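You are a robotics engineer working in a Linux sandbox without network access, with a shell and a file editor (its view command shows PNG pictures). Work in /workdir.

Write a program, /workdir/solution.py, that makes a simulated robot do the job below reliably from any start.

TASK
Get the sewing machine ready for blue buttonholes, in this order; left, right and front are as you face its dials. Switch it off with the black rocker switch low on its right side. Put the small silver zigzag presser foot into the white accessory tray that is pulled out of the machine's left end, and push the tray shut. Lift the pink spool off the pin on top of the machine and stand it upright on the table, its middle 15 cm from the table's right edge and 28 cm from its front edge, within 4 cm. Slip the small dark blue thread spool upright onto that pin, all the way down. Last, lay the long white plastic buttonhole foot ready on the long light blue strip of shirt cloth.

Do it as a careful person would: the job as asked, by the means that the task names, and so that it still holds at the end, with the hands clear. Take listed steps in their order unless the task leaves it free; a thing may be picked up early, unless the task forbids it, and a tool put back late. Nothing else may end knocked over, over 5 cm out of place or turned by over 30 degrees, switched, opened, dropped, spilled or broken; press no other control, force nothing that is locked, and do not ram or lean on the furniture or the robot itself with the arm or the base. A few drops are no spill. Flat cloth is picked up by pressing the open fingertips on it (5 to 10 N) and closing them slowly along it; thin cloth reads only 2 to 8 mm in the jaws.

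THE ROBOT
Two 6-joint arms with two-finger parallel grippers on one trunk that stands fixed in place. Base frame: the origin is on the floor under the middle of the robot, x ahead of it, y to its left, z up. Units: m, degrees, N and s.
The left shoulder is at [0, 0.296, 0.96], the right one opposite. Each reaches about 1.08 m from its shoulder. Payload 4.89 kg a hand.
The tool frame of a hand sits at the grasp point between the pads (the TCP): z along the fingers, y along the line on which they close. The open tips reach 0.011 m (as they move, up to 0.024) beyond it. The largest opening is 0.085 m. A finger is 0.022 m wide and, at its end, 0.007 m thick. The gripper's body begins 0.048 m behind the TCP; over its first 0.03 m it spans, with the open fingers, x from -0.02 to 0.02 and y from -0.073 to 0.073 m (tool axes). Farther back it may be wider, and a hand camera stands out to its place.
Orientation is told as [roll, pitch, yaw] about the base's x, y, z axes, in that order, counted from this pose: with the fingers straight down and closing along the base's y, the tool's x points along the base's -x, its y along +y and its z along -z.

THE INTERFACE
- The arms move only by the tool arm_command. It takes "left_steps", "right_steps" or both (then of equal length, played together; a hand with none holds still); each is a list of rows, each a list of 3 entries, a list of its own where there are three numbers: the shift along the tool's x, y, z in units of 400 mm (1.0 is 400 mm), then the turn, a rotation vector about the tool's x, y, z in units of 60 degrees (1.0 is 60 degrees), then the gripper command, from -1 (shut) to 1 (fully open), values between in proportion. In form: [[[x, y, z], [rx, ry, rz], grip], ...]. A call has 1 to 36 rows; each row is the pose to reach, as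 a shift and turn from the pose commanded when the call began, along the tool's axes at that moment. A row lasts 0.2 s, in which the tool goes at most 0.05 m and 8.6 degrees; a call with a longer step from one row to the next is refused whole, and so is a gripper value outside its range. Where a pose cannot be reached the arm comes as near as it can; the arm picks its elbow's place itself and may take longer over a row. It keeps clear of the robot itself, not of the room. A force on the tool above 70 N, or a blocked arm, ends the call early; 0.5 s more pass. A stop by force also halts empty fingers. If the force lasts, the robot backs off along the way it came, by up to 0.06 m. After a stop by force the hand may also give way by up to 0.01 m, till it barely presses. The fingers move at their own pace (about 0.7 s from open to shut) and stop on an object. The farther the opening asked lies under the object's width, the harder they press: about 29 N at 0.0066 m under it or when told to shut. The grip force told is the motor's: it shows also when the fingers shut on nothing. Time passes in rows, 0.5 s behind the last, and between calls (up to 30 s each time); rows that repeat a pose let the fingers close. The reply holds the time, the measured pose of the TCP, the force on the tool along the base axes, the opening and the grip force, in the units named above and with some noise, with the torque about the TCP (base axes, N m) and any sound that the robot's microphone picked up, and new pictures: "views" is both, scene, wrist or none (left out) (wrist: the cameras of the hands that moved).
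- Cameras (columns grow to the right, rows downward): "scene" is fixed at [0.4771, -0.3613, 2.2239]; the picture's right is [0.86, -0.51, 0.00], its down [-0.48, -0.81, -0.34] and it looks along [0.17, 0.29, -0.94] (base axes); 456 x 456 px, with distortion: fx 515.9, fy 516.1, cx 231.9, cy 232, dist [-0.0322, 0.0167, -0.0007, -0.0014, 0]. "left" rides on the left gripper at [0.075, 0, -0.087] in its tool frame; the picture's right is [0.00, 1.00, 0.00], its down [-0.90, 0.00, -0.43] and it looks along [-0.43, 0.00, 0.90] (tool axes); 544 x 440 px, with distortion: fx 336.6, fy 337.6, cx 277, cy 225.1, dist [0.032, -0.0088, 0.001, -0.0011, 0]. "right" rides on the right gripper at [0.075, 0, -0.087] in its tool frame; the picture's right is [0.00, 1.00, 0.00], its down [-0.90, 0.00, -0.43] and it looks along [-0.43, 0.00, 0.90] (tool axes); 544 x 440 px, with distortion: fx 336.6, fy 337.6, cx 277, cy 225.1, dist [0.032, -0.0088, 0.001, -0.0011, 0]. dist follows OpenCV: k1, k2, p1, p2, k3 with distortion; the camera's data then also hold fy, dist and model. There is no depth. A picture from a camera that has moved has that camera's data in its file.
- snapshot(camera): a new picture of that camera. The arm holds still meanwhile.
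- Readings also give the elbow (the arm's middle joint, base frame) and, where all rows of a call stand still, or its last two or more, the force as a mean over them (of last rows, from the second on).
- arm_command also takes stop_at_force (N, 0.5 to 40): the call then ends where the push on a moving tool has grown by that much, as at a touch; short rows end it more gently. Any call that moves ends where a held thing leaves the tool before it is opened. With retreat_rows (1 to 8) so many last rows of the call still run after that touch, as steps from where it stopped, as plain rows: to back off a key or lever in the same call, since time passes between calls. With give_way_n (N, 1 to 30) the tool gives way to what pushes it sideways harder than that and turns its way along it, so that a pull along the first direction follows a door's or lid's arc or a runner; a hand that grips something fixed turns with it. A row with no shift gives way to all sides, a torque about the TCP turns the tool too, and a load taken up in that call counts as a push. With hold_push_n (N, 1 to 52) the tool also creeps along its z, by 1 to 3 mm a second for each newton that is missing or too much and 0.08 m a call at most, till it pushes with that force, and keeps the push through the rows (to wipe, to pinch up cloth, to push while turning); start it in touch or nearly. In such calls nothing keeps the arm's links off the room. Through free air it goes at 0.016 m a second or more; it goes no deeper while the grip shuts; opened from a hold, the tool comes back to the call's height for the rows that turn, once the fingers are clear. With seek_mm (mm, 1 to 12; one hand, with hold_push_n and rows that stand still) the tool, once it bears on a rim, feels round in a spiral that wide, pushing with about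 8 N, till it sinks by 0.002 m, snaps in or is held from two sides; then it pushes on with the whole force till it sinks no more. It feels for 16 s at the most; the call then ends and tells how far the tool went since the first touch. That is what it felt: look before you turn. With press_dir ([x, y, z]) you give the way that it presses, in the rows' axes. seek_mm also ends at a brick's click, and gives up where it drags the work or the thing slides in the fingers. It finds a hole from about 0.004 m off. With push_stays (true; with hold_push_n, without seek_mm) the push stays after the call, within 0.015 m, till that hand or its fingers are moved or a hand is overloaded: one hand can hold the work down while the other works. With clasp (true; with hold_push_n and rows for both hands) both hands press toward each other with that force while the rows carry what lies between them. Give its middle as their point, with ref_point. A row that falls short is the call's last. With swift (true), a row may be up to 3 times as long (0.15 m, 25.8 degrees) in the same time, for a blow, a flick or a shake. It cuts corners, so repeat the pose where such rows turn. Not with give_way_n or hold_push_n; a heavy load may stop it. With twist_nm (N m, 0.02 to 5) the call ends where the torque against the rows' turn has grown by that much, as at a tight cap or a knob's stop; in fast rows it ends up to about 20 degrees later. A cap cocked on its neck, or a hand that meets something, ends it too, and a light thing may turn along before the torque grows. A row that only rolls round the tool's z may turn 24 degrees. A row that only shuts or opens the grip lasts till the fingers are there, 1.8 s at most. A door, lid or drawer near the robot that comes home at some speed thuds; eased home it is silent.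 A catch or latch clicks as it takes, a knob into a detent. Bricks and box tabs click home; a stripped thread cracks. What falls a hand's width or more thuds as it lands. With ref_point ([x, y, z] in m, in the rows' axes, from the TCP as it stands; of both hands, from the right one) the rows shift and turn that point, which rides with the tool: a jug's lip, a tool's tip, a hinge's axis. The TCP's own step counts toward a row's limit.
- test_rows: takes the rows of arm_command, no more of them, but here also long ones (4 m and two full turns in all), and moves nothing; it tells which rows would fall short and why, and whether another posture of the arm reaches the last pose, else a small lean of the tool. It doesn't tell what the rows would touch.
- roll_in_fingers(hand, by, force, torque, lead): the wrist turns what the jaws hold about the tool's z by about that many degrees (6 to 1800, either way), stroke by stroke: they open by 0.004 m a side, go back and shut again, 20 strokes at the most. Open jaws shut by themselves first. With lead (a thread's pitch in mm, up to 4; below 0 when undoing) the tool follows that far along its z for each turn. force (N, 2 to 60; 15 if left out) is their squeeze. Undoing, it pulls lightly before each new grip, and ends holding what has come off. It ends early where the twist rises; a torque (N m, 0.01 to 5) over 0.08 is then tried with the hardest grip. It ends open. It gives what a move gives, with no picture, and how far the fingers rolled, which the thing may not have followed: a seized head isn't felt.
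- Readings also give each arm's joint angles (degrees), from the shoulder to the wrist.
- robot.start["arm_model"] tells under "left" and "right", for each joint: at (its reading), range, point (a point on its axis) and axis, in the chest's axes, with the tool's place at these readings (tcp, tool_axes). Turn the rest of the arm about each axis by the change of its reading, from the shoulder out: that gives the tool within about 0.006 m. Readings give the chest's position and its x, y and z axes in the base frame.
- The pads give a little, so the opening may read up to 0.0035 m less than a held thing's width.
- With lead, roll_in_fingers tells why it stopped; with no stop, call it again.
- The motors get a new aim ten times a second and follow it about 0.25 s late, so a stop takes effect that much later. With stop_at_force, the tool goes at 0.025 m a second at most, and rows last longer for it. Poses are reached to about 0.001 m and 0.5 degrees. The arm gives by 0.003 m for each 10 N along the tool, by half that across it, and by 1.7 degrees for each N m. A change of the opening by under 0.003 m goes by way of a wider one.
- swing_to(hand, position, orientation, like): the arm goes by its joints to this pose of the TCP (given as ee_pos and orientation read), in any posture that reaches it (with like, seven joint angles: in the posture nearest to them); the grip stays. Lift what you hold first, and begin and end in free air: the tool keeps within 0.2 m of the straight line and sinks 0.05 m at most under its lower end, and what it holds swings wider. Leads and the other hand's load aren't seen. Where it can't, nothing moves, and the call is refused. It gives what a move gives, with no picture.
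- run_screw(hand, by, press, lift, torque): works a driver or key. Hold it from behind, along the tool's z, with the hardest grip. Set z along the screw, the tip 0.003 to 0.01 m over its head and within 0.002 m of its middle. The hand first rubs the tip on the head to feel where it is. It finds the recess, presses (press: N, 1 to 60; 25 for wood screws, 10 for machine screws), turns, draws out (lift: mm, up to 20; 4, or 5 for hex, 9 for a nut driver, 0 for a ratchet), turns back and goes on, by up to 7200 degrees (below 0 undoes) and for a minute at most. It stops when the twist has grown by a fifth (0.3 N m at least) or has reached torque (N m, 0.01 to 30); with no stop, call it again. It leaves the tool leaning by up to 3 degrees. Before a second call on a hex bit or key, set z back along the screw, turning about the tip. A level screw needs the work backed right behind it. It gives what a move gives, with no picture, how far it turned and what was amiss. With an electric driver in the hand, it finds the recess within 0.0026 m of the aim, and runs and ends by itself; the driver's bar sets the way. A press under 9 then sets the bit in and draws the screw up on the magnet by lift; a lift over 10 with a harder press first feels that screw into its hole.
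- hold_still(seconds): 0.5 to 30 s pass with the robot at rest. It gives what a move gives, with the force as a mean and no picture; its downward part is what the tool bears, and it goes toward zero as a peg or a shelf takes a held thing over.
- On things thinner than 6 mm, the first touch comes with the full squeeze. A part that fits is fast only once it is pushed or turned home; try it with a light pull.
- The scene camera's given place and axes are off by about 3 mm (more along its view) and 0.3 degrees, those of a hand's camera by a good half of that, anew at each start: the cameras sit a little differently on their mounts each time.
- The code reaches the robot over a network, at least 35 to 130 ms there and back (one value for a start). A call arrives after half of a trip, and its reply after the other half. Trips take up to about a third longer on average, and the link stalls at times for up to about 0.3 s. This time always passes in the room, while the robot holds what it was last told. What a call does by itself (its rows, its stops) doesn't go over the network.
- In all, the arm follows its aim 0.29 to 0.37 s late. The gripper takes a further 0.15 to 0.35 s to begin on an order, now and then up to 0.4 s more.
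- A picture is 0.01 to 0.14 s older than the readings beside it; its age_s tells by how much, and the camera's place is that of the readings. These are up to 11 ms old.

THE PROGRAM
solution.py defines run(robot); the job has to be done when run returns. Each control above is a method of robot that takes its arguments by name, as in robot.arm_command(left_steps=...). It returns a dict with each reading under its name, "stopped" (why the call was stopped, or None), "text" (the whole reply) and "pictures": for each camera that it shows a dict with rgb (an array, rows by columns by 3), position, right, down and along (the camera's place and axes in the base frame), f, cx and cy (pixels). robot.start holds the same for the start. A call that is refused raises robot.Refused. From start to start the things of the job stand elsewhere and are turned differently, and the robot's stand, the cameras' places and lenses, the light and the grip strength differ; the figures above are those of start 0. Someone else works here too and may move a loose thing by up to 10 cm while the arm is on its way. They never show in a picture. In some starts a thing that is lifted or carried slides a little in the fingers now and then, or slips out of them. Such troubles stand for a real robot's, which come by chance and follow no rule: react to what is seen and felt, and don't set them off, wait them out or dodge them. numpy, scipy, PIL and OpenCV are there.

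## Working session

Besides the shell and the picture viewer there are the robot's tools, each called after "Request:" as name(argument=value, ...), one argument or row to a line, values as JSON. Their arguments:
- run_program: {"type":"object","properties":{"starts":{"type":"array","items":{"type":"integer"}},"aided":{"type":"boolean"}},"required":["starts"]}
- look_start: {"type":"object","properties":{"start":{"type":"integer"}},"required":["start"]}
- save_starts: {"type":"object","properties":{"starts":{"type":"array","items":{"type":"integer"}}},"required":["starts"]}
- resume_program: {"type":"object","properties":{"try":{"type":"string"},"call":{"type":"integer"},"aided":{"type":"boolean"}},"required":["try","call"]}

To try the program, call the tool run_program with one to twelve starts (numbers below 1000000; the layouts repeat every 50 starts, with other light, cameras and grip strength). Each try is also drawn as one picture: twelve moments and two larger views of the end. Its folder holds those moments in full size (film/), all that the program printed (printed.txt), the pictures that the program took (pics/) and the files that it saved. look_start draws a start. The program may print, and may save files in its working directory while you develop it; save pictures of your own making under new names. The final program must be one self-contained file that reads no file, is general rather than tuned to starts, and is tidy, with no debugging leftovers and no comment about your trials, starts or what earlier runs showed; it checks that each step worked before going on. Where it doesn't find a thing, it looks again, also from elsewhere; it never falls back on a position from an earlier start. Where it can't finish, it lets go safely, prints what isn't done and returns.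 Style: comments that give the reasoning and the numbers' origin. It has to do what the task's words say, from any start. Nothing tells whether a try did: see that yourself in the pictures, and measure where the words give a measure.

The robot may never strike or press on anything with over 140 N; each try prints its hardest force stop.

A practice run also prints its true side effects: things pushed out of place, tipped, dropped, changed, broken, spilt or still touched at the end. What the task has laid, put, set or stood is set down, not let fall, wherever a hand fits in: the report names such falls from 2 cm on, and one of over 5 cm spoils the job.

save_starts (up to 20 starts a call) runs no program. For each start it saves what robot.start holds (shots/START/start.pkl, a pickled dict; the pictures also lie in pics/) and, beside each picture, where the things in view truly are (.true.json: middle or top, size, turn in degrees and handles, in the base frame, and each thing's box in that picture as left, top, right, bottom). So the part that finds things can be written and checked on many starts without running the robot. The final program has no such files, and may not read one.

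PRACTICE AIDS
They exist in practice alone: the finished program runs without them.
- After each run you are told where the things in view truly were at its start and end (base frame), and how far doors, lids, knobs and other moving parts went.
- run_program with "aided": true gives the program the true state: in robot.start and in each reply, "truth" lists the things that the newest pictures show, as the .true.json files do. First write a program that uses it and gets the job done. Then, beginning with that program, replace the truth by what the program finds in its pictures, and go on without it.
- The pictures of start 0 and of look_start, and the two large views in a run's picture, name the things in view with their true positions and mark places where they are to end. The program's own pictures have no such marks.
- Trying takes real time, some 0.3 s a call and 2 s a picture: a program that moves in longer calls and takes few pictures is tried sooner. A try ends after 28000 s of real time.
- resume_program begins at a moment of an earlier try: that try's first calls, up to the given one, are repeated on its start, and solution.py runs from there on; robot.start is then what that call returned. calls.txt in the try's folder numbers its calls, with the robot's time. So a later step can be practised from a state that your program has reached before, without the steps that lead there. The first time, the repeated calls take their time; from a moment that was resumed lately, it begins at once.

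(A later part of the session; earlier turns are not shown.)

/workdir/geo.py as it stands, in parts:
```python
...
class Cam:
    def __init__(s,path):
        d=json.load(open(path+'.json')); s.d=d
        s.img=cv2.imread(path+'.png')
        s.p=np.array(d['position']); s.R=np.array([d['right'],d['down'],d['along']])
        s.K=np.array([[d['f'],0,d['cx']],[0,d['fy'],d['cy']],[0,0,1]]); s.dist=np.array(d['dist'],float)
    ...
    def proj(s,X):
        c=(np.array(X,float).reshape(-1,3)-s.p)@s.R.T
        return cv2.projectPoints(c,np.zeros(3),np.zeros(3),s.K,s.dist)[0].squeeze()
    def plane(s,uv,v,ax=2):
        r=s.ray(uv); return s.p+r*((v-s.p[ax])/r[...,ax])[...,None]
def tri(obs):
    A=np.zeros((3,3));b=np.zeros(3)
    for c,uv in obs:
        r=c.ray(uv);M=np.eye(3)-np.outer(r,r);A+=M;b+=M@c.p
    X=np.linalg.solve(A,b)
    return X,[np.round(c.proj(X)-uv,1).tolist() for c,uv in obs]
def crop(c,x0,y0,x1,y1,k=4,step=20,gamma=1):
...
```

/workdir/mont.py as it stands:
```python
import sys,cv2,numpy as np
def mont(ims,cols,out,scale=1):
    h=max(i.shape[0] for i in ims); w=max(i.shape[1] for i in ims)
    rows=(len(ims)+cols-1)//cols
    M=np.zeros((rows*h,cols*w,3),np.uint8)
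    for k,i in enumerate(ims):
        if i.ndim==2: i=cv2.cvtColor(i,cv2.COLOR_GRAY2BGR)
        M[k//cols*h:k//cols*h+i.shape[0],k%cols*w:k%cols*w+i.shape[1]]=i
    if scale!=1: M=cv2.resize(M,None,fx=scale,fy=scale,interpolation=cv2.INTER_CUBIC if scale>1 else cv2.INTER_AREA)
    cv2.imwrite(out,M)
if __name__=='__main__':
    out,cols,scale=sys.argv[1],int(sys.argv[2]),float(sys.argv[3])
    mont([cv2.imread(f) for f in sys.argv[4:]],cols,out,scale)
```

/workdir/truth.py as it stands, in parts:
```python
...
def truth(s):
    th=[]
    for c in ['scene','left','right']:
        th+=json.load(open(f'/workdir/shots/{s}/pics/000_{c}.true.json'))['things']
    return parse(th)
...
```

View /workdir/v/a.png

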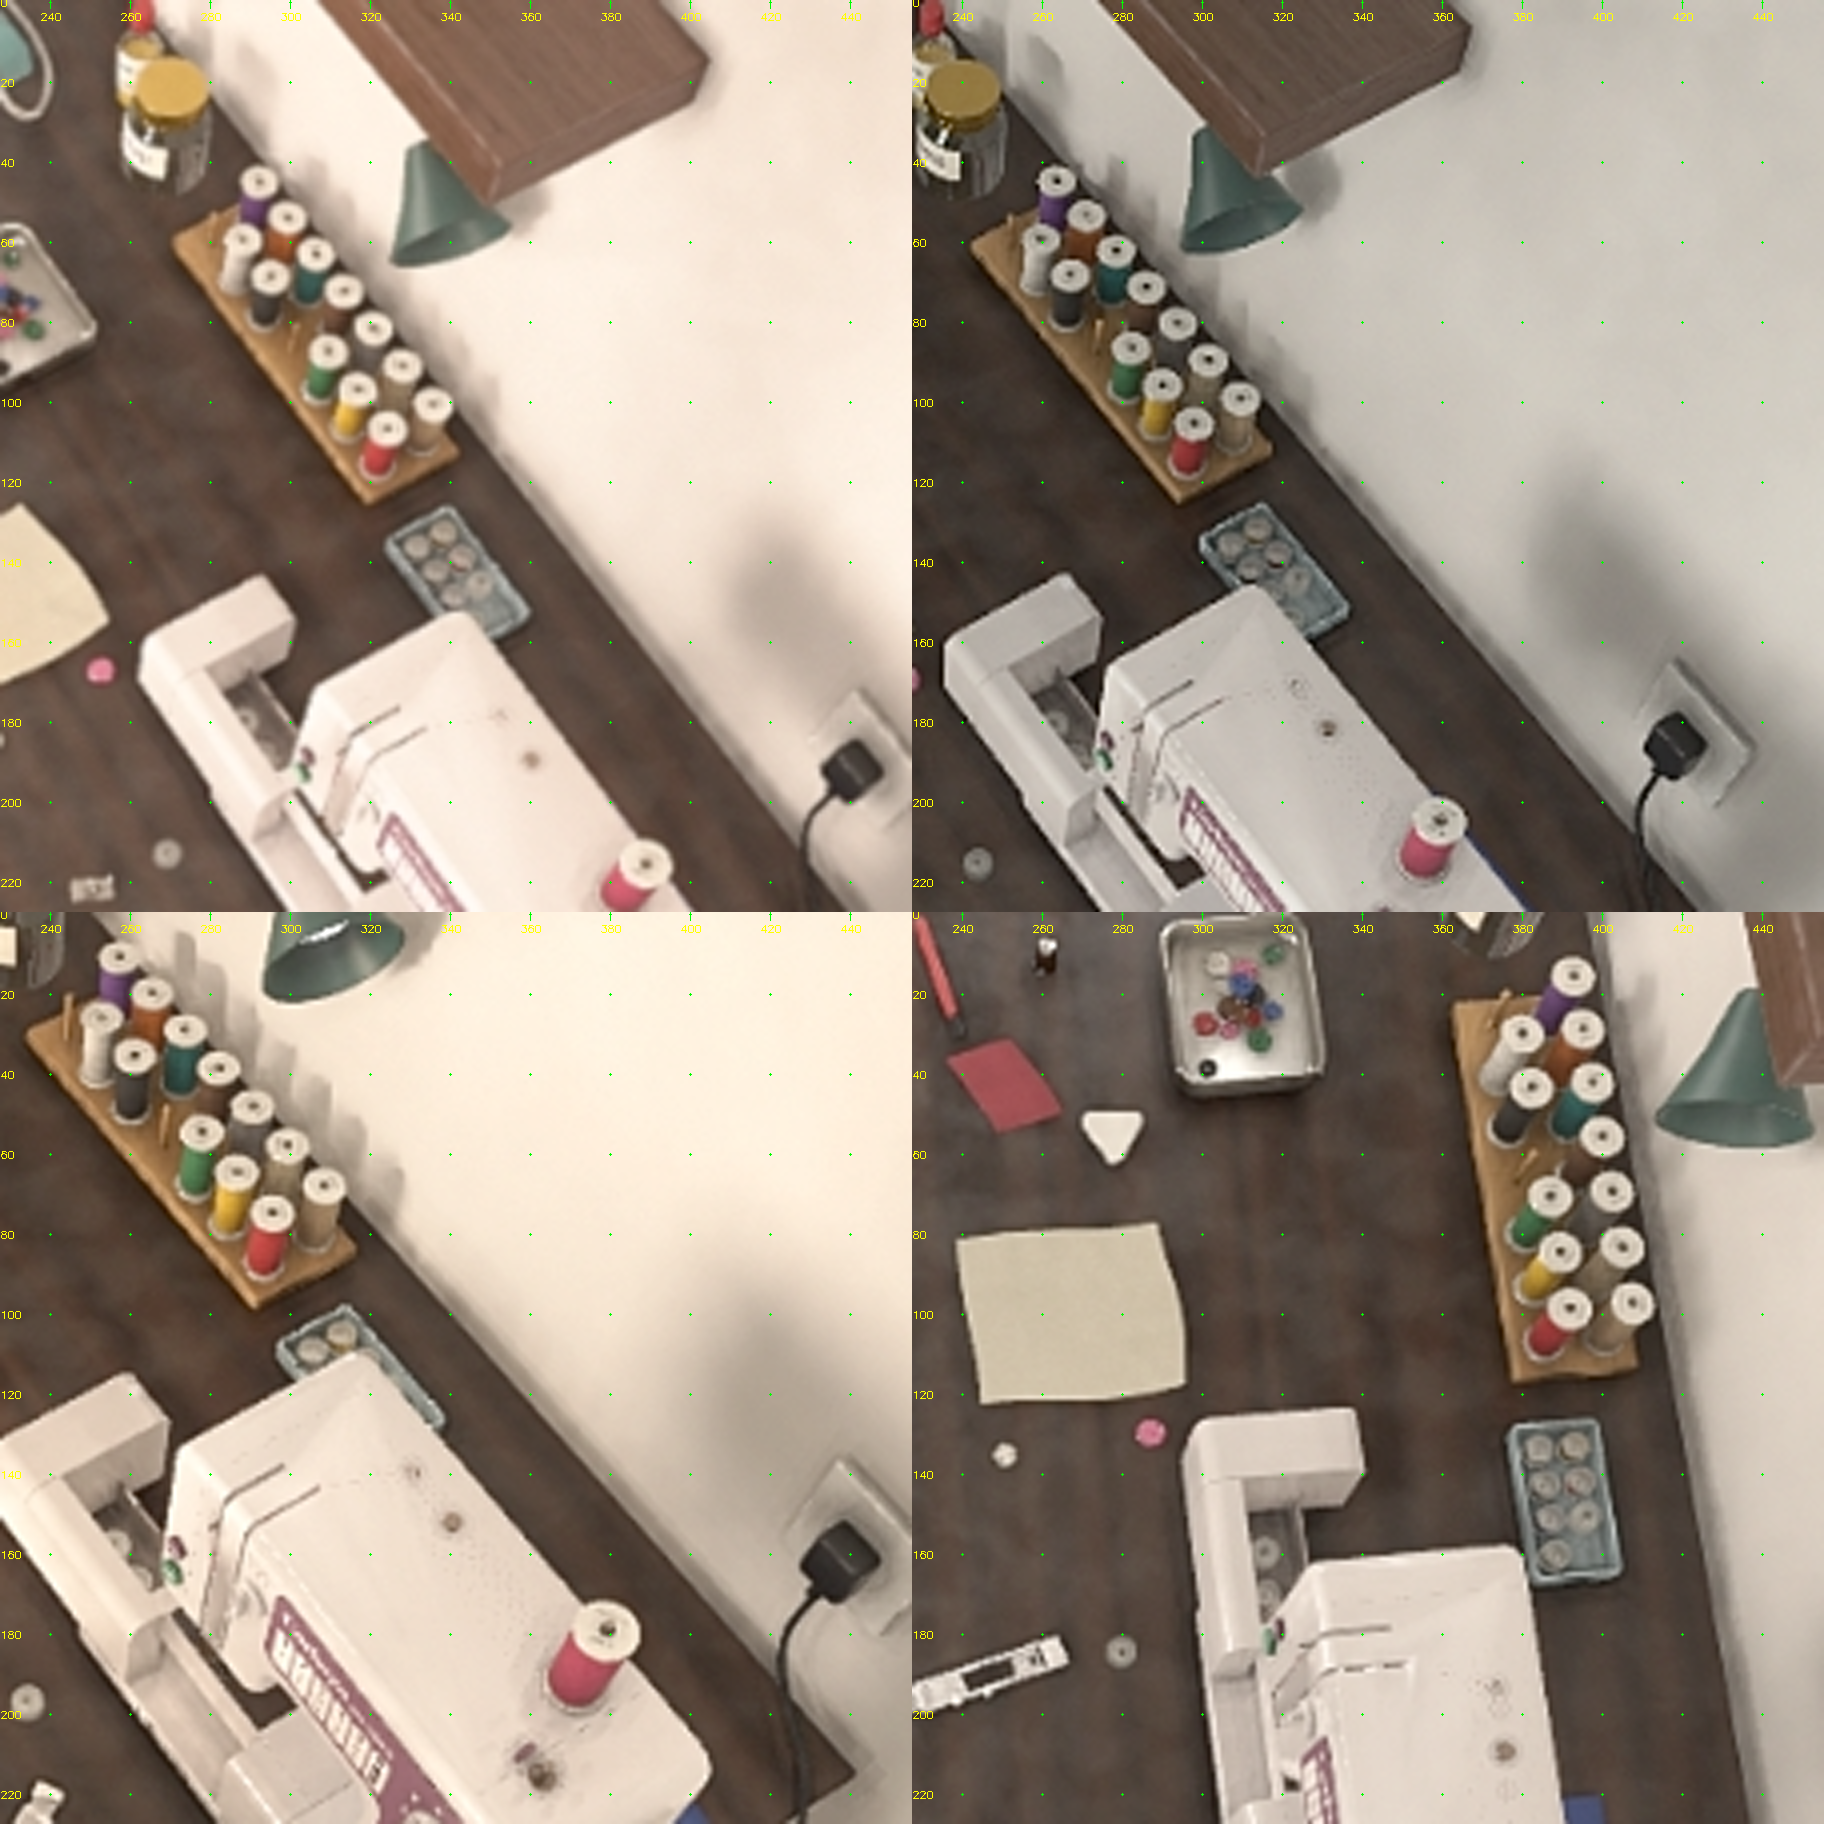

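View /workdir/v/b.png

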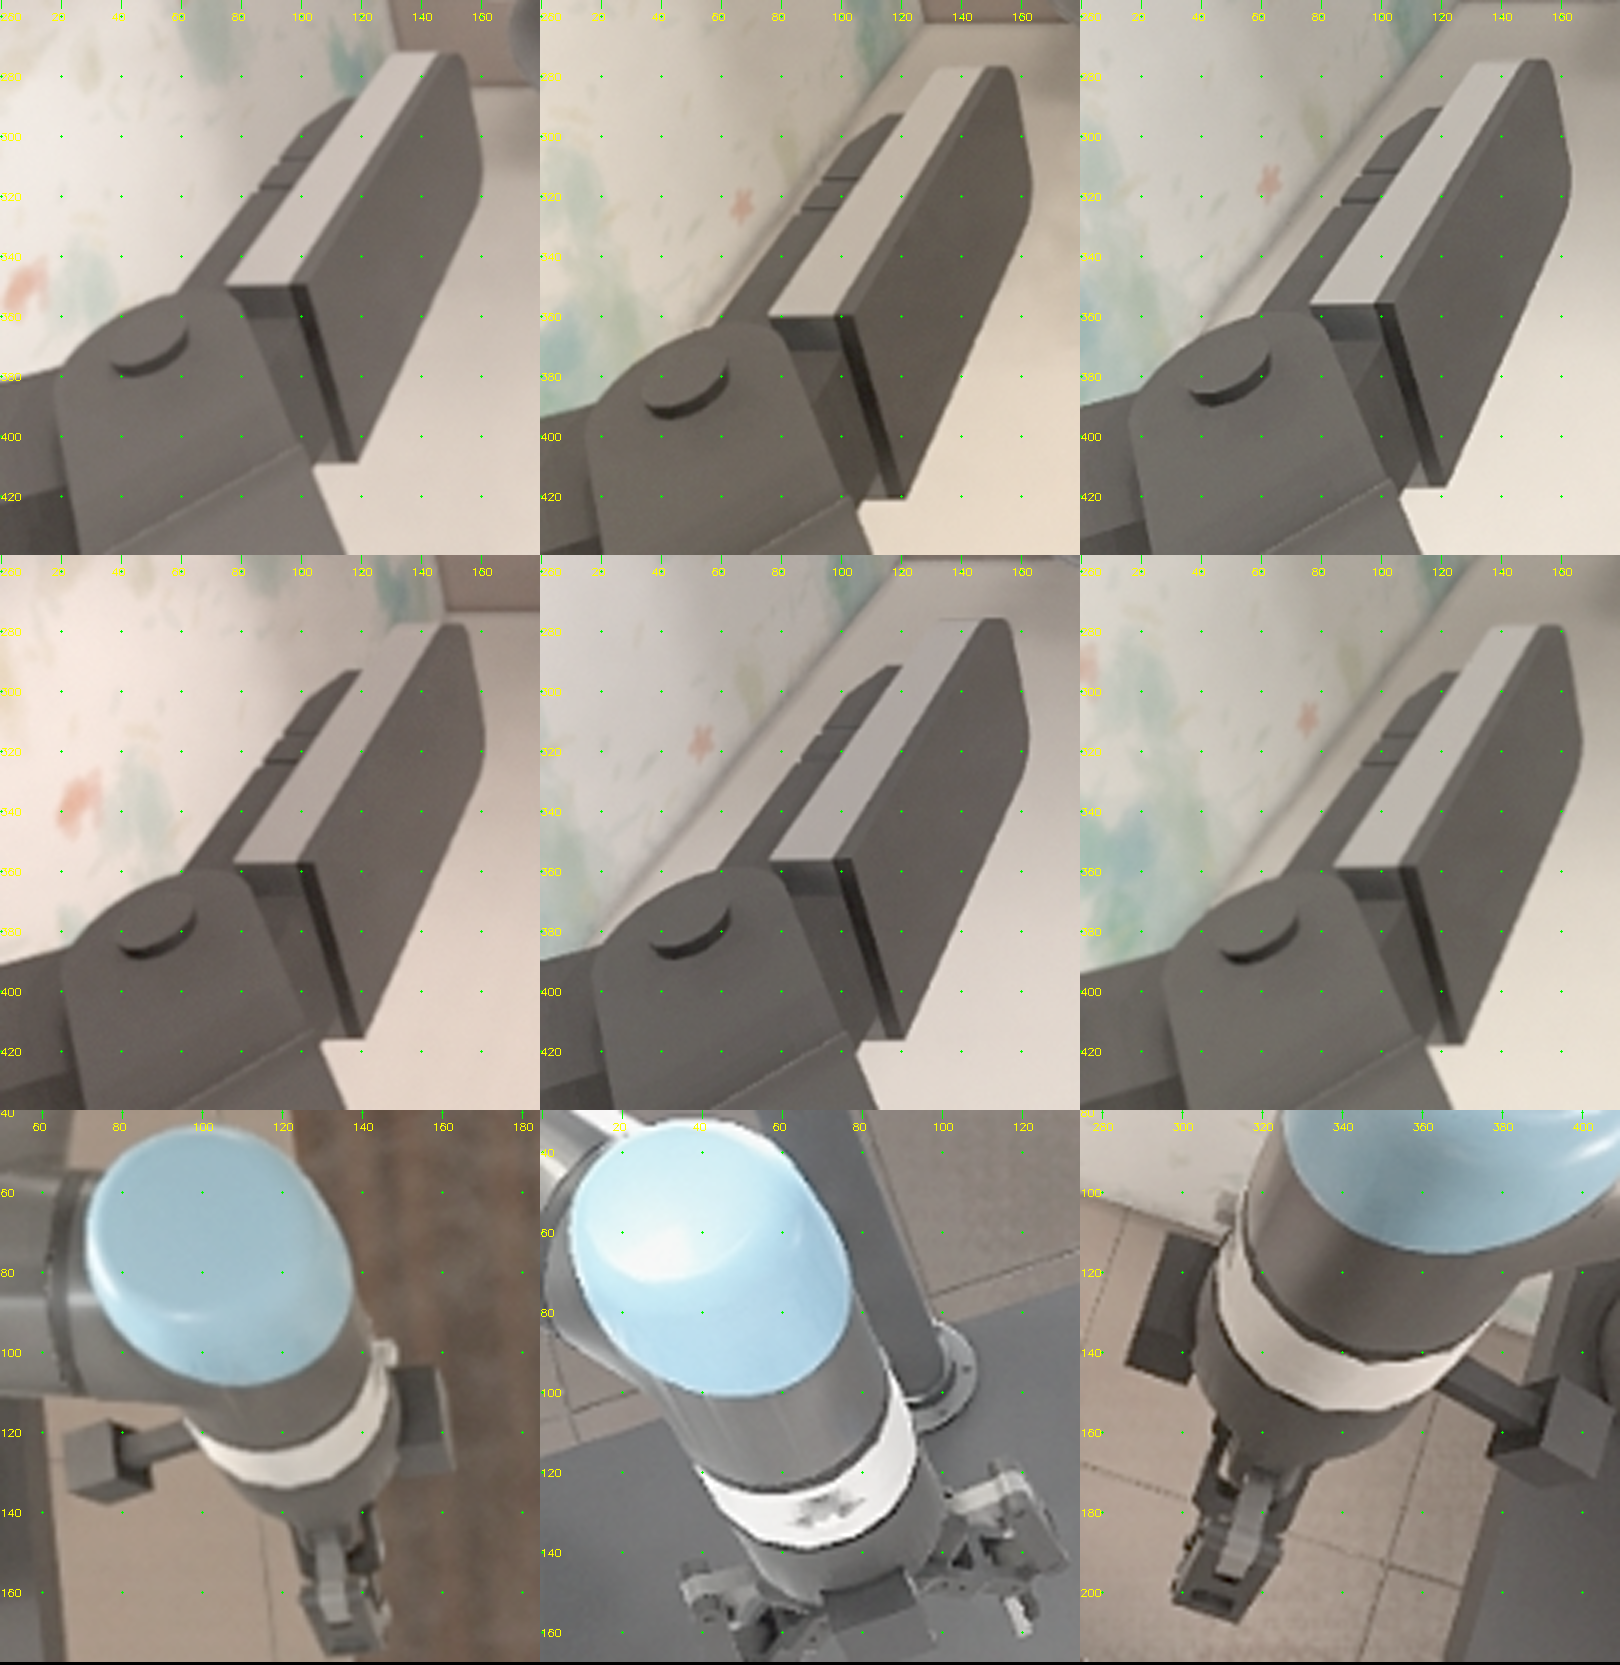

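```bash
cd /workdir; python3 - <<'E'
from geo import *; from mont import mont; from truth import *
def cam(s,n='scene'):
    c=Cam(f'shots/{s}/pics/000_{n}'); T=truth(s); P=np.array(T['table right end']['top'])-[-0.185,0.116,0.76]; c.p=c.p-P; return c
c0,c26,c38,c47=[cam(s) for s in (0,26,38,47)]
print('shelf corner',tri([(c0,(352,43)),(c26,(314,37)),(c47,(445,38))]))
print('lamp mouth',tri([(c0,(340,60)),(c26,(310,56)),(c38,(311,13)),(c47,(433,52))]))
print('head top back left',tri([(c0,(343,153)),(c26,(314,147)),(c38,(319,111)),(c47,(378,158))]))
print('head top front left',tri([(c0,(307,171)),(c26,(277,165)),(c38,(273,132)),(c47,(327,163))]))
print('table back right',c38.plane([441,215],.76))
p='/workdir/runs/005_start6/pics/'
P=np.array([0.77,-0.026,0])
c=Cam(p+'037_right')
for uv in [(269,259),(298,257),(271,302),(300,302),(283,269),(284,291)]: print(uv,(c.plane(uv,P[1]-0.076,1)-P).round(4))
c2=Cam(p+'035_right');c3=Cam(p+'033_right')
print('O',tri([(c,(283,269)),(c2,(448/1.6-.2,(1141-704)/1.6-.2)),(c3,((1327-870)/1.6,341/1.6))])[0]-P)
c=cam(20); cv2.imwrite('v/a.png',crop(c,0,0,456,456,3,40,.7))
E
```

```text
shelf corner (array([0.0352382 , 0.29780715, 1.36372792]), [[0.6, 2.9], [0.8, 1.5], [1.2, -7.0]])
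lamp mouth (array([0.22360039, 0.48903363, 0.98908083]), [[-1.3, -0.4], [2.4, 2.8], [0.3, -1.4], [-0.5, -2.3]])
head top back left (array([0.0263308 , 0.21385413, 1.04989293]), [[-0.8, -0.1], [1.8, 1.7], [-0.9, -1.8], [-0.0, -0.4]])
head top front left (array([-0.09249603,  0.20834848,  1.07560474]), [[-0.8, 0.5], [2.0, 2.2], [0.2, -2.2], [-0.9, -1.9]])
table back right [ 0.26914222 -0.06867993  0.76      ]
(269, 259) [-0.0377 -0.076   0.8053]
(298, 257) [-0.0541 -0.076   0.8052]
(271, 302) [-0.039  -0.076   0.8286]
(300, 302) [-0.0547 -0.076   0.8291]
(283, 269) [-0.0457 -0.076   0.8113]
(284, 291) [-0.0462 -0.076   0.8232]
O [-0.04657446 -0.07924802  0.81182726]
```

View /workdir/v/a.png

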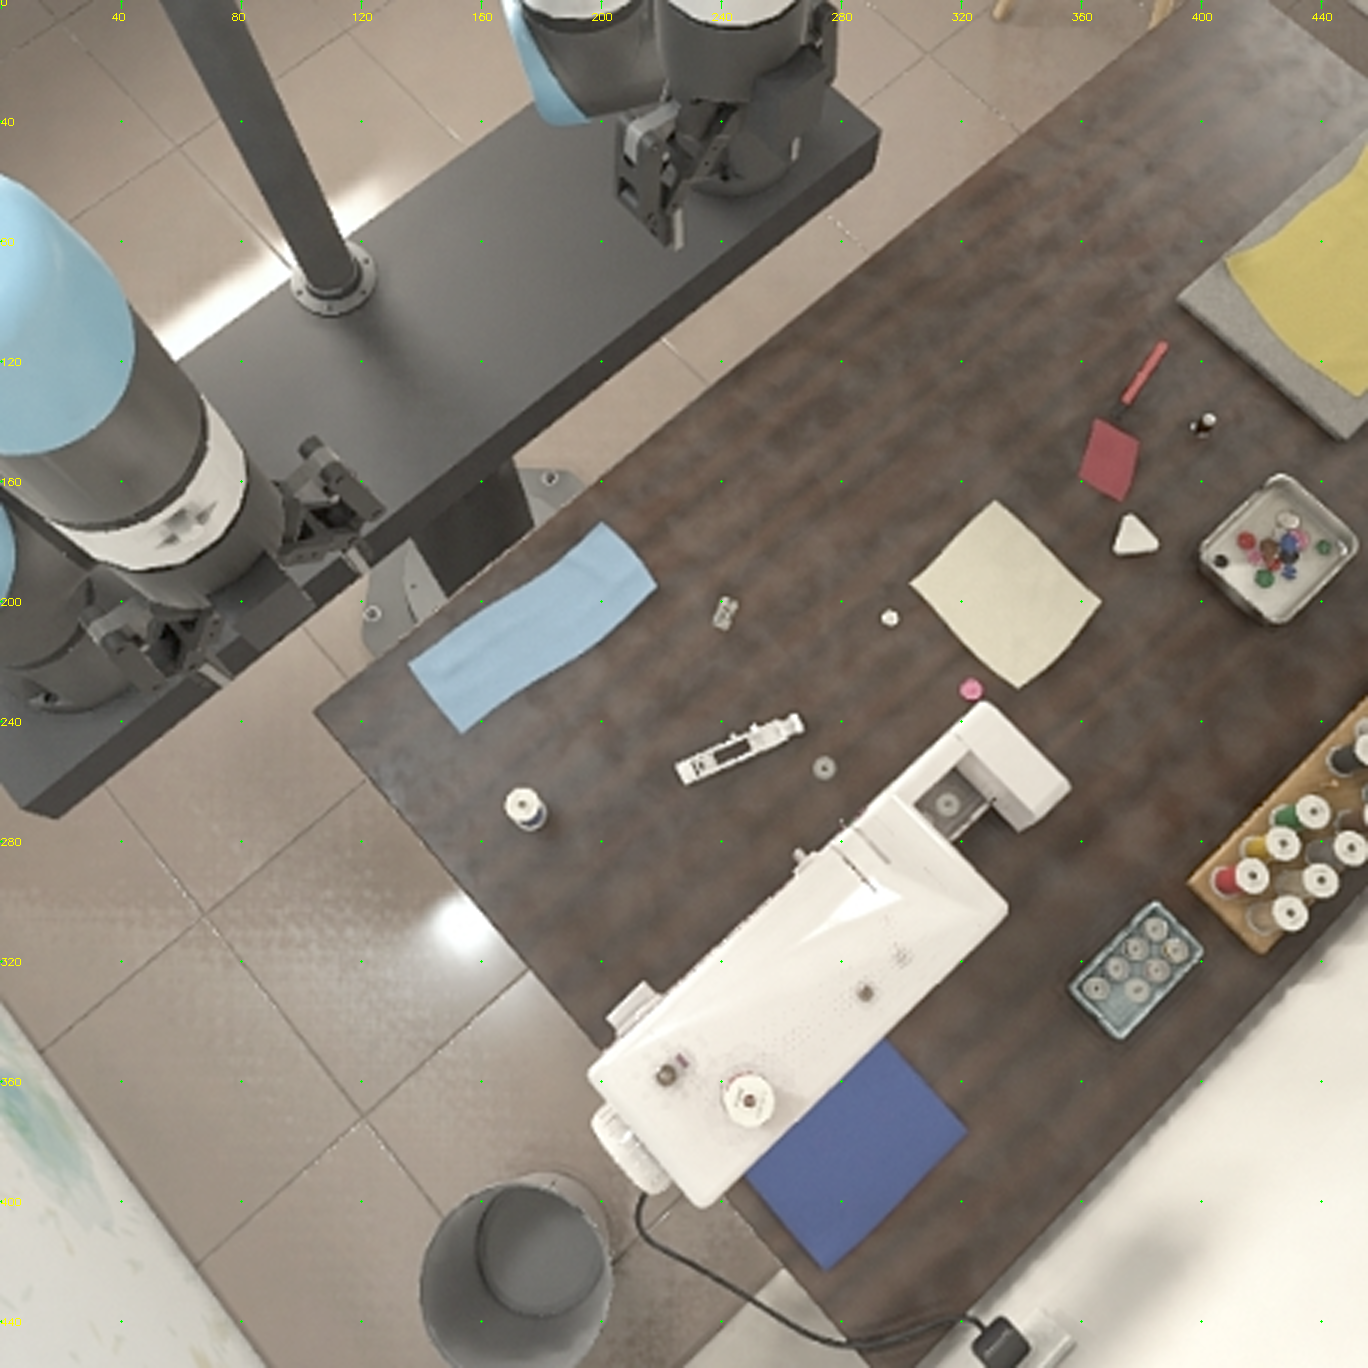

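```bash
cd /workdir; python3 - <<'E'
import pickle,numpy as np
from kin import *
log=pickle.load(open('runs/005_start6/log.pkl','rb'))
print({k:(v if k not in('pictures','truth') else '..') for k,v in log[0].items()})
from geo import *; from mont import mont
mont([crop(Cam('shots/1/pics/000_right'),50,265,180,435,7,10,.55),crop(Cam('runs/005_start6/pics/028_right'),380,265,510,435,7,10,.55)],2,'v/a.png')
c=Cam('shots/1/pics/000_right')
c.p=np.array([0.075,0,-0.0875]); a=np.radians(25.53); c.R=np.array([[0,1,0],[-np.cos(a),0,-np.sin(a)],[-np.sin(a),0,np.cos(a)]])
for x in (0.011,-0.011):
  for y in (-0.0427,-0.0502,0.0427):
    for z in (0.011,-0.0265): print(x,y,z,c.proj([x,y,z]).round(1))
E
```

```text
{'stopped': None, 'text': 'taken', 'taken': '', 'truth': '..', 'pictures': '..'}
0.011 -0.0427 0.011 [152.8 269.8]
0.011 -0.0427 -0.0265 [100.5 355.5]
0.011 -0.0502 0.011 [130.8 269.8]
0.011 -0.0502 -0.0265 [ 69.  355.9]
0.011 0.0427 0.011 [400.9 269.7]
0.011 0.0427 -0.0265 [452.8 355.2]
-0.011 -0.0427 0.011 [162.  320.1]
-0.011 -0.0427 -0.0265 [118.2 416.5]
-0.011 -0.0502 0.011 [141.6 320.2]
-0.011 -0.0502 -0.0265 [ 89.9 416.9]
-0.011 0.0427 0.011 [391.7 319.9]
-0.011 0.0427 -0.0265 [435.1 416.1]
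```

View /workdir/v/a.png

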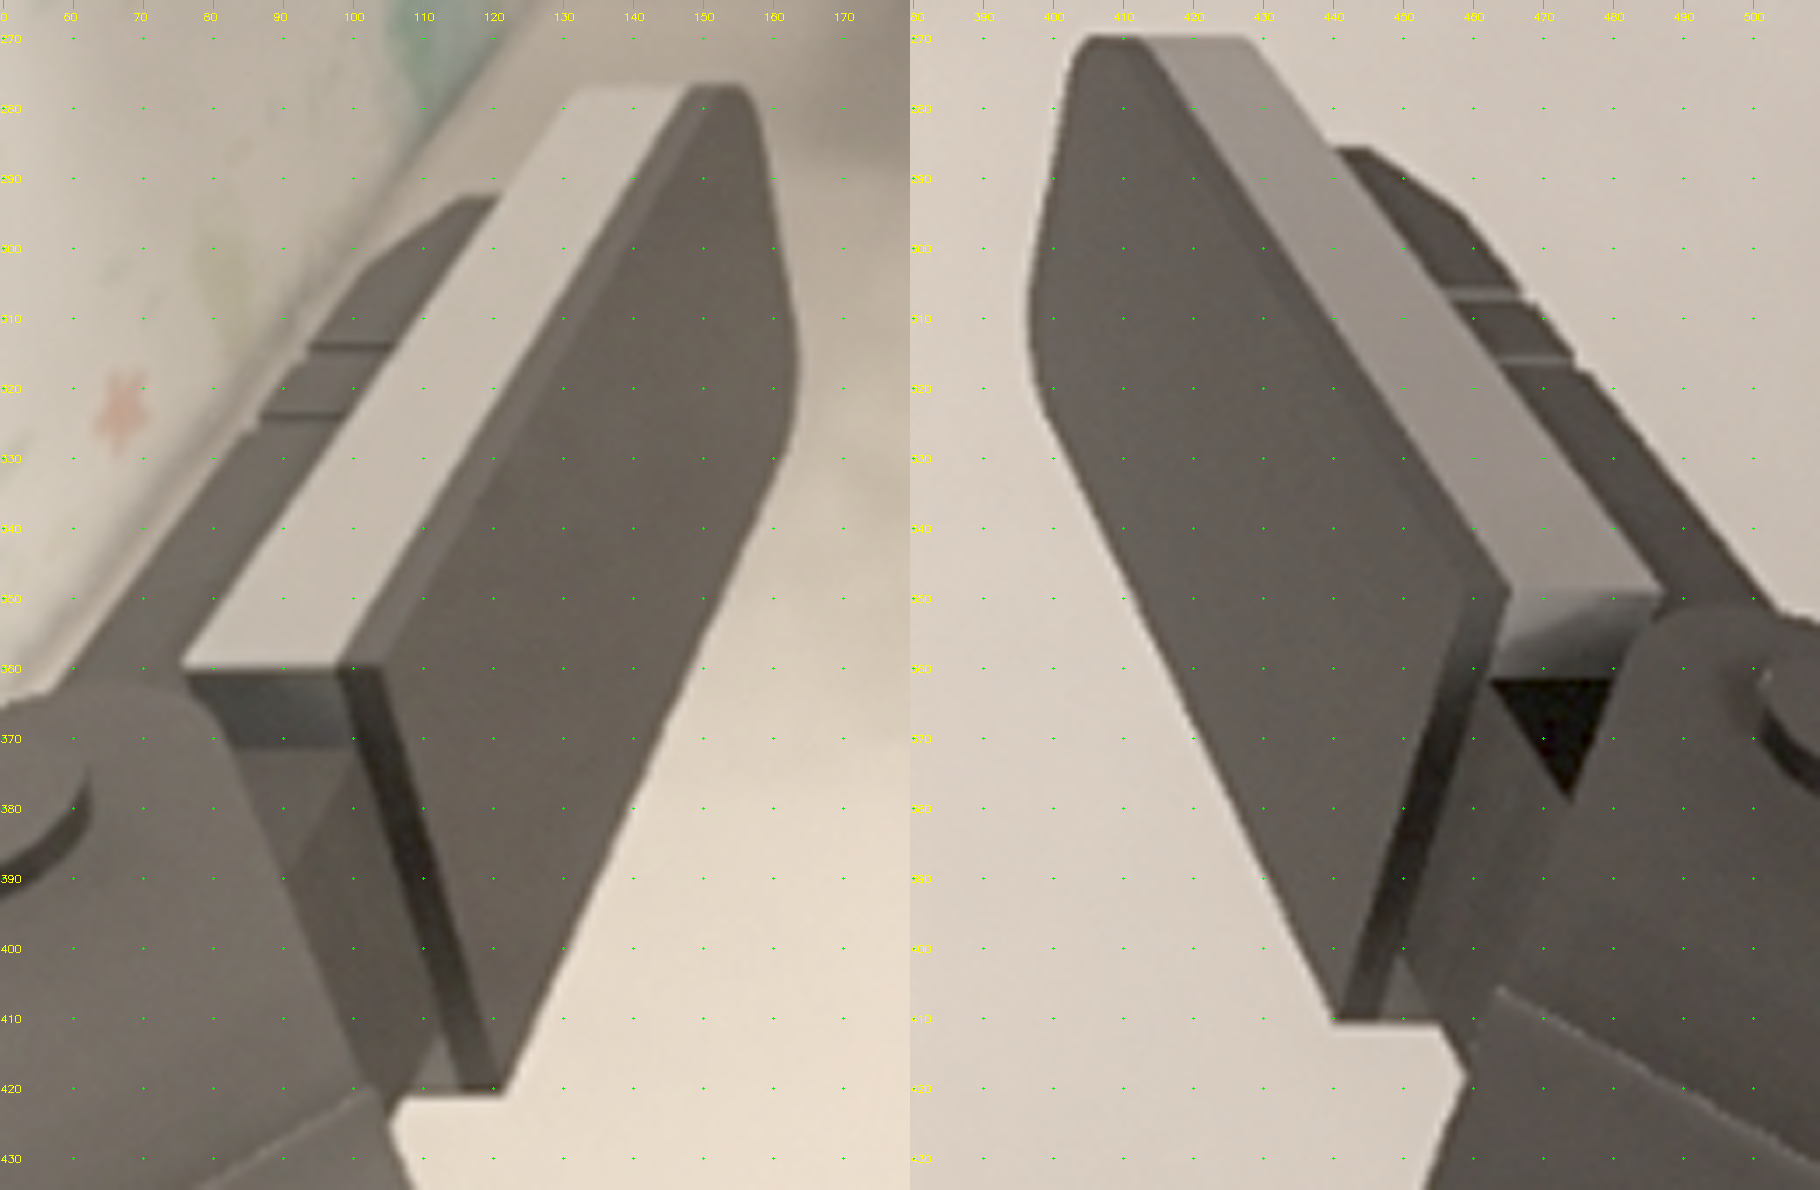

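```bash
mkdir -p /workdir/src; cd /workdir; cat > src/00_head.py <<'E'
"""Get the sewing machine ready for blue buttonholes.

Lengths are in metres and angles in degrees. Sizes of the machine and of its parts were measured
on them; where anything stands is found anew in the pictures.
"""
import itertools
import math
from collections import namedtuple

import cv2
import numpy as np
from scipy.ndimage import gaussian_filter1d, map_coordinates
from scipy.optimize import least_squares
from scipy.spatial.transform import Rotation


class Trouble(Exception):
    """A step cannot be carried out or did not work."""


# ---------------------------------------------------------------------------------------------
# Geometry
# ---------------------------------------------------------------------------------------------

UP = np.array([0.0, 0.0, 1.0])
FINGERS_DOWN = np.diag([-1.0, 1.0, -1.0])   # the tool's axes at orientation [0, 0, 0]


def vec(*values):
    return np.array(values, float)


def unit(v):
    return v / np.linalg.norm(v, axis=-1, keepdims=True)


def heading(azimuth):
    """The level unit vector at this angle from the base's x."""
    return vec(math.cos(math.radians(azimuth)), math.sin(math.radians(azimuth)), 0)


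def azimuth_of(v):
    return math.degrees(math.atan2(v[1], v[0]))


def turn(axis, angle):
    """The rotation matrix about the axis 'x', 'y' or 'z'."""
    c, s = math.cos(math.radians(angle)), math.sin(math.radians(angle))
    return np.array({"x": [[1, 0, 0], [0, c, -s], [0, s, c]],
                     "y": [[c, 0, s], [0, 1, 0], [-s, 0, c]],
                     "z": [[c, -s, 0], [s, c, 0], [0, 0, 1]]}[axis], float)


def spin(rotation_vector):
    return Rotation.from_rotvec(rotation_vector, degrees=True).as_matrix()


def rotation_vector(matrix):
    return Rotation.from_matrix(matrix).as_rotvec(degrees=True)


def tool_axes(tilt, azimuth, roll=0):
    """Fingers lifted by `tilt` from straight down toward `azimuth`. They close along a level
    line, with the camera below them at roll 0 and above them at roll 180."""
    return turn("z", azimuth) @ turn("y", -tilt) @ FINGERS_DOWN @ turn("z", roll)


class Pose(namedtuple("Pose", "p R")):
    """A frame: its origin, and its axes as the columns of R."""

    def __call__(self, local):
        return np.asarray(local, float) @ self.R.T + self.p

    def local(self, points):
        return (np.asarray(points, float) - self.p) @ self.R

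    def shifted(self, shift):
        return Pose(self.p + shift, self.R)

    def raised(self, height):
        return self.shifted(height * UP)

    def backed(self, distance):
        return self.shifted(-distance * self.R[:, 2])

    def __matmul__(self, inner):
        return Pose(self(inner.p), self.R @ inner.R)

    def inverse(self):
        return Pose(-self.p @ self.R, self.R.T)

    @property
    def yaw(self):
        return azimuth_of(self.R[:, 0])


def level_pose(x, y, z, yaw):
    return Pose(vec(x, y, z), turn("z", yaw))


def putting(tool_point, place, axes):
    """The tool pose with these axes that brings a point riding with the tool to `place`."""
    return Pose(place - axes @ tool_point, axes)


E
cat > src/10_picture.py <<'E'
# ---------------------------------------------------------------------------------------------
# Pictures, and fitting the outline of a known thing to them
# ---------------------------------------------------------------------------------------------

class Picture:
    """A picture with its camera's pose (x right, y down, z along the view)."""

    def __init__(self, data, mount_error=None):
        self.rgb = np.asarray(data["rgb"], np.float32)
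        axes = np.column_stack([data["right"], data["down"], data["along"]])
        self.camera = Pose(np.array(data["position"], float), Rotation.from_matrix(axes).as_matrix())
        if mount_error is not None:
            self.camera = self.camera @ mount_error
        self.focal = vec(data["f"], data.get("fy", data["f"]))
        self.centre = vec(data["cx"], data["cy"])
        self.distortion = np.array(data.get("dist", np.zeros(5)), float)
        self.size = vec(*self.rgb.shape[1::-1])
        self.grey = self.rgb.mean(axis=2)

    def pixels(self, points, camera=None):
        """Where points of the base frame show."""
        seen = (camera or self.camera).local(points)
        depth = np.maximum(seen[..., 2], 1e-3)
        # The distortion's polynomial folds back far outside the picture, hence the clipping.
        x, y = np.clip(seen[..., 0] / depth, -1.5, 1.5), np.clip(seen[..., 1] / depth, -1.5, 1.5)
        k1, k2, p1, p2, k3 = self.distortion
        r2 = x * x + y * y
        radial = 1 + r2 * (k1 + r2 * (k2 + r2 * k3))
        bent = np.stack([x * radial + 2 * p1 * x * y + p2 * (r2 + 2 * x * x),
                         y * radial + 2 * p2 * x * y + p1 * (r2 + 2 * y * y)], axis=-1)
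        return bent * self.focal + self.centre

    def rays(self, pixels):
        pixels = np.asarray(pixels, float)
        flat = cv2.undistortPoints(((pixels - self.centre) / self.focal).reshape(-1, 1, 2),
                                   np.eye(3), self.distortion).reshape(pixels.shape)
        return np.concatenate([flat, np.ones_like(flat[..., :1])], axis=-1) @ self.camera.R.T

    def on_plane(self, pixels, point, normal=UP):
        """Where the pixels' rays meet the plane through `point`."""
        rays = self.rays(pixels)
        return self.camera.p + rays * ((point - self.camera.p) @ normal / (rays @ normal))[..., None]

    def contains(self, pixels, margin=0):
        return np.all((pixels >= margin) & (pixels <= self.size - 1 - margin), axis=-1)


def sample(channel, pixels):
    return map_coordinates(channel, [pixels[..., 1], pixels[..., 0]], order=1, mode="nearest")


def edge(a, b, bright, count):
    """Samples of the straight edge from a to b. Each is three points: one on the edge, one just
    farther along it and one just beside it, in the direction `bright`."""
    a, b = np.array(a, float), np.array(b, float)
    at = a + np.linspace(0, 1, count)[:, None] * (b - a)
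    return np.stack([at, at + 1e-4 * unit(b - a), at + 1e-4 * unit(np.array(bright, float))], axis=1)


def rim(radius, z, angles, bright_inside=True):
    """Samples of a level circle round the z axis, in the form that `edge` gives."""
    angles = np.radians(angles)
    out = np.stack([np.cos(angles), np.sin(angles), np.zeros_like(angles)], axis=1)
    at = radius * out + z * UP
    return np.stack([at, at + 1e-4 * np.cross(UP, out), at + (-1e-4 if bright_inside else 1e-4) * out], axis=1)


def find_edges(channel, samples, reach, contrast):
    """Search `reach` pixels to both sides of each projected sample for the steepest rise toward
    its bright side. Gives the places, the normals and which samples showed a rise of `contrast`."""
    at = samples[:, 0]
    along = unit(samples[:, 1] - at + 1e-12)
    normal = along[:, ::-1] * [1, -1]
    normal *= np.sign(np.sum(normal * (samples[:, 2] - at), axis=1))[:, None]
    offsets = np.arange(-reach - 2, reach + 2.1, 0.5)
    line = at[:, None] + offsets[:, None] * normal[:, None]
    profile = np.mean([sample(channel, line + k * along[:, None]) for k in (-1, 0, 1)], axis=0)
    # With this smoothing a sharp step of height h gives a slope of about h / 4 a sample.
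    rise = 4 * gaussian_filter1d(profile, 1.3, axis=1, order=1)[:, 3:-3]
    rows, peak = np.arange(len(at)), np.argmax(rise[:, 1:-1], axis=1) + 1
    before, top, after = rise[rows, peak - 1], rise[rows, peak], rise[rows, peak + 1]
    shift = 0.5 * (before - after) / np.minimum(before - 2 * top + after, -1e-9)
    place = at + (offsets[peak + 3] + 0.5 * np.clip(shift, -1, 1))[:, None] * normal
    inside = np.all((place >= 2) & (place <= vec(*channel.shape[::-1]) - 3), axis=1)
    return place, normal, inside & (top >= np.maximum(before, after)) & (top > contrast)


Fit = namedtuple("Fit", "values support")


def fit_outline(views, start, spread, reaches, tolerance=1.0):
    """Move an outline till it lies on the pictures' edges.

    views:   (channel, contrast, function from the parameters to projected edge samples)
    spread:  how far each parameter is expected to be off; it holds those that the edges don't fix
    reaches: search widths in pixels, coarse to fine
    Gives the parameters and the share of the samples that end within `tolerance` of an edge."""
    start, spread = np.array(start, float), np.array(spread, float)
    steps = np.zeros(len(start))
    for reach in reaches:
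        found = [find_edges(channel, outline(start + steps * spread), reach, contrast)
                 for channel, contrast, outline in views]

        def misses(trial):
            return np.concatenate([np.sum((outline(start + trial * spread)[:, 0] - place) * normal, axis=1)[seen]
                                   for (_, _, outline), (place, normal, seen) in zip(views, found)])

        # Cauchy's loss lets edges of other things, which some samples catch, count for little.
        steps = least_squares(lambda trial: np.r_[misses(trial), 0.3 * trial], steps,
                              loss="cauchy", f_scale=max(0.4, reach / 5), max_nfev=30).x
    total = sum(len(seen) for _, _, seen in found)
    return Fit(start + steps * spread, np.sum(np.abs(misses(steps)) < tolerance) / total)


E
cat > dev.py <<'E'
import glob,json,cv2,numpy as np,types,sys
def load(upto='99'):
    m=types.ModuleType('sol'); sys.modules['sol']=m
    for f in sorted(glob.glob('/workdir/src/[0-9]*.py')):
        if f.split('/')[-1][:2]<=upto: exec(compile(open(f).read(),f,'exec'),m.__dict__)
    return m
def data(path):
    path=path.replace('.png','')
    d=json.load(open(path+'.json')); d['rgb']=cv2.imread(path+'.png')[...,::-1]; return d
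def bgr(pic): return np.ascontiguousarray(pic.rgb[...,::-1].clip(0,255).astype(np.uint8))
def overlay(pic,uv,box=None,k=3,gamma=.7,col=(0,255,0)):
    im=(255*(bgr(pic)/255.)**gamma).astype(np.uint8)
    x0,y0,x1,y1=box or (0,0,im.shape[1],im.shape[0])
    x0=max(0,x0);y0=max(0,y0)
    o=cv2.resize(im[y0:y1,x0:x1],None,fx=k,fy=k,interpolation=cv2.INTER_CUBIC)
    for u,v in np.reshape(uv,(-1,2)): cv2.circle(o,(int((u-x0+.5)*k*8),int((v-y0+.5)*k*8)),8,col,-1,cv2.LINE_AA,3)
    return o
E
cat > calib_test.py <<'E'
from dev import *; S=load('10'); globals().update(S.__dict__)
from mont import mont
a=25.55
MOUNT=Pose(vec(0.075,0,-0.0875),np.array([[0,1,0],[-np.cos(np.radians(a)),0,-np.sin(np.radians(a))],[-np.sin(np.radians(a)),0,np.cos(np.radians(a))]]).T)
def model(o):
    E=[]
    for s in (-1,1):
        E+=[edge((-.011,s*(.0427+o[0]),-.025),(-.011,s*(.0427+o[0]),.004),(0,-s,0),10),
            edge((-.011,s*.0435,-.0265+o[1]),(-.011,s*.0455,-.0265+o[1]),(0,0,-1),4),
            edge((.011,s*.0447,-.0265+o[2]),(.011,s*.0477,-.0265+o[2]),(0,0,1),4),
            edge((.011,s*(.0438+o[3]),-.025),(.011,s*(.0438+o[3]),.004),(0,s,0),10),
            edge((.011,s*(.0488+o[4]),-.025),(.011,s*(.0488+o[4]),-.001),(0,-s,0),10),
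            edge((-.006,s*(.0427+o[5]),.011),(.005,s*(.0427+o[5]),.011),(0,-s,0),6),
            edge((.009,s*.0433,.0105+o[6]),(.009,s*.0445,.0105+o[6]),(0,0,1),4)]
    return np.concatenate(E),np.concatenate([[i%7]*len(e) for i,e in enumerate(E)])
def cam(x): return MOUNT@Pose(x[:3],spin(x[3:]))
def calib(pic,M):
    ch=np.sqrt(pic.grey)
    # coarse shift
    uv=pic.pixels(M,MOUNT)
    best=max((np.sum(np.minimum(sample(ch,uv[:,0]+[du,dv]+1.5*n)-sample(ch,uv[:,0]+[du,dv]-1.5*n),2)),du,dv) for n in [find_edges(ch,uv,1,0)[1]] for du in range(-16,17,2) for dv in range(-16,17,2))
    x0=vec(-best[1]*.1/337,-best[2]*.1/337,0,0,0,0)
    return fit_outline([(ch,.5,lambda x:pic.pixels(M,cam(x)))],x0,[.001,.001,.001,.15,.15,.15],[5,3,2],.6)
if __name__=='__main__':
  pics=[Picture(data(f'shots/{s}/pics/000_{h}')) for s in range(60) for h in('left','right')]
  o=np.zeros(7)
  for it in range(3):
    M,idx=model(o); X=[];Rr=[[] for _ in range(7)];sup=[]
    for pic in pics:
        f=calib(pic,M); X.append(f.values); sup.append(f.support)
    X=np.array(X); sup=np.array(sup); mean=X.mean(0)
    print(it,'mean',(mean*[1e3,1e3,1e3,1,1,1]).round(2),'sd',(X.std(0)*[1e3,1e3,1e3,1,1,1]).round(2),'support',np.percentile(sup,[0,10,50,90]).round(2))
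    # learn offsets: residuals with the mean removed
    for pic,x in zip(pics,X):
        uv=pic.pixels(M,cam(x)); pl,n,ok=find_edges(np.sqrt(pic.grey),uv,2,.5)
        u0=pic.pixels(M,cam(x-mean))[:,0]; u1=pic.pixels(model(o+1e-4)[0],cam(x-mean))[:,0]
        d=np.sum((pl-u0)*n,1)/np.sum((u1-u0)*n,1)*1e-4
        for k in range(7): Rr[k]+=list(d[ok&(idx==k)])
    o+=[np.median(r) for r in Rr]; print((o*1000).round(2),[round(np.std(r)*1000,2) for r in Rr])
  mont([overlay(p,p.pixels(M,cam(x))[:,0],(40,255,520,440),2) for p,x in list(zip(pics,X))[:8]],2,'v/a.png')
  print(X[:,0:3].__abs__().max(0))
E
time python3 calib_test.py
```

```text
real	0m1.071s
user	0m0.857s
sys	0m0.179s
```

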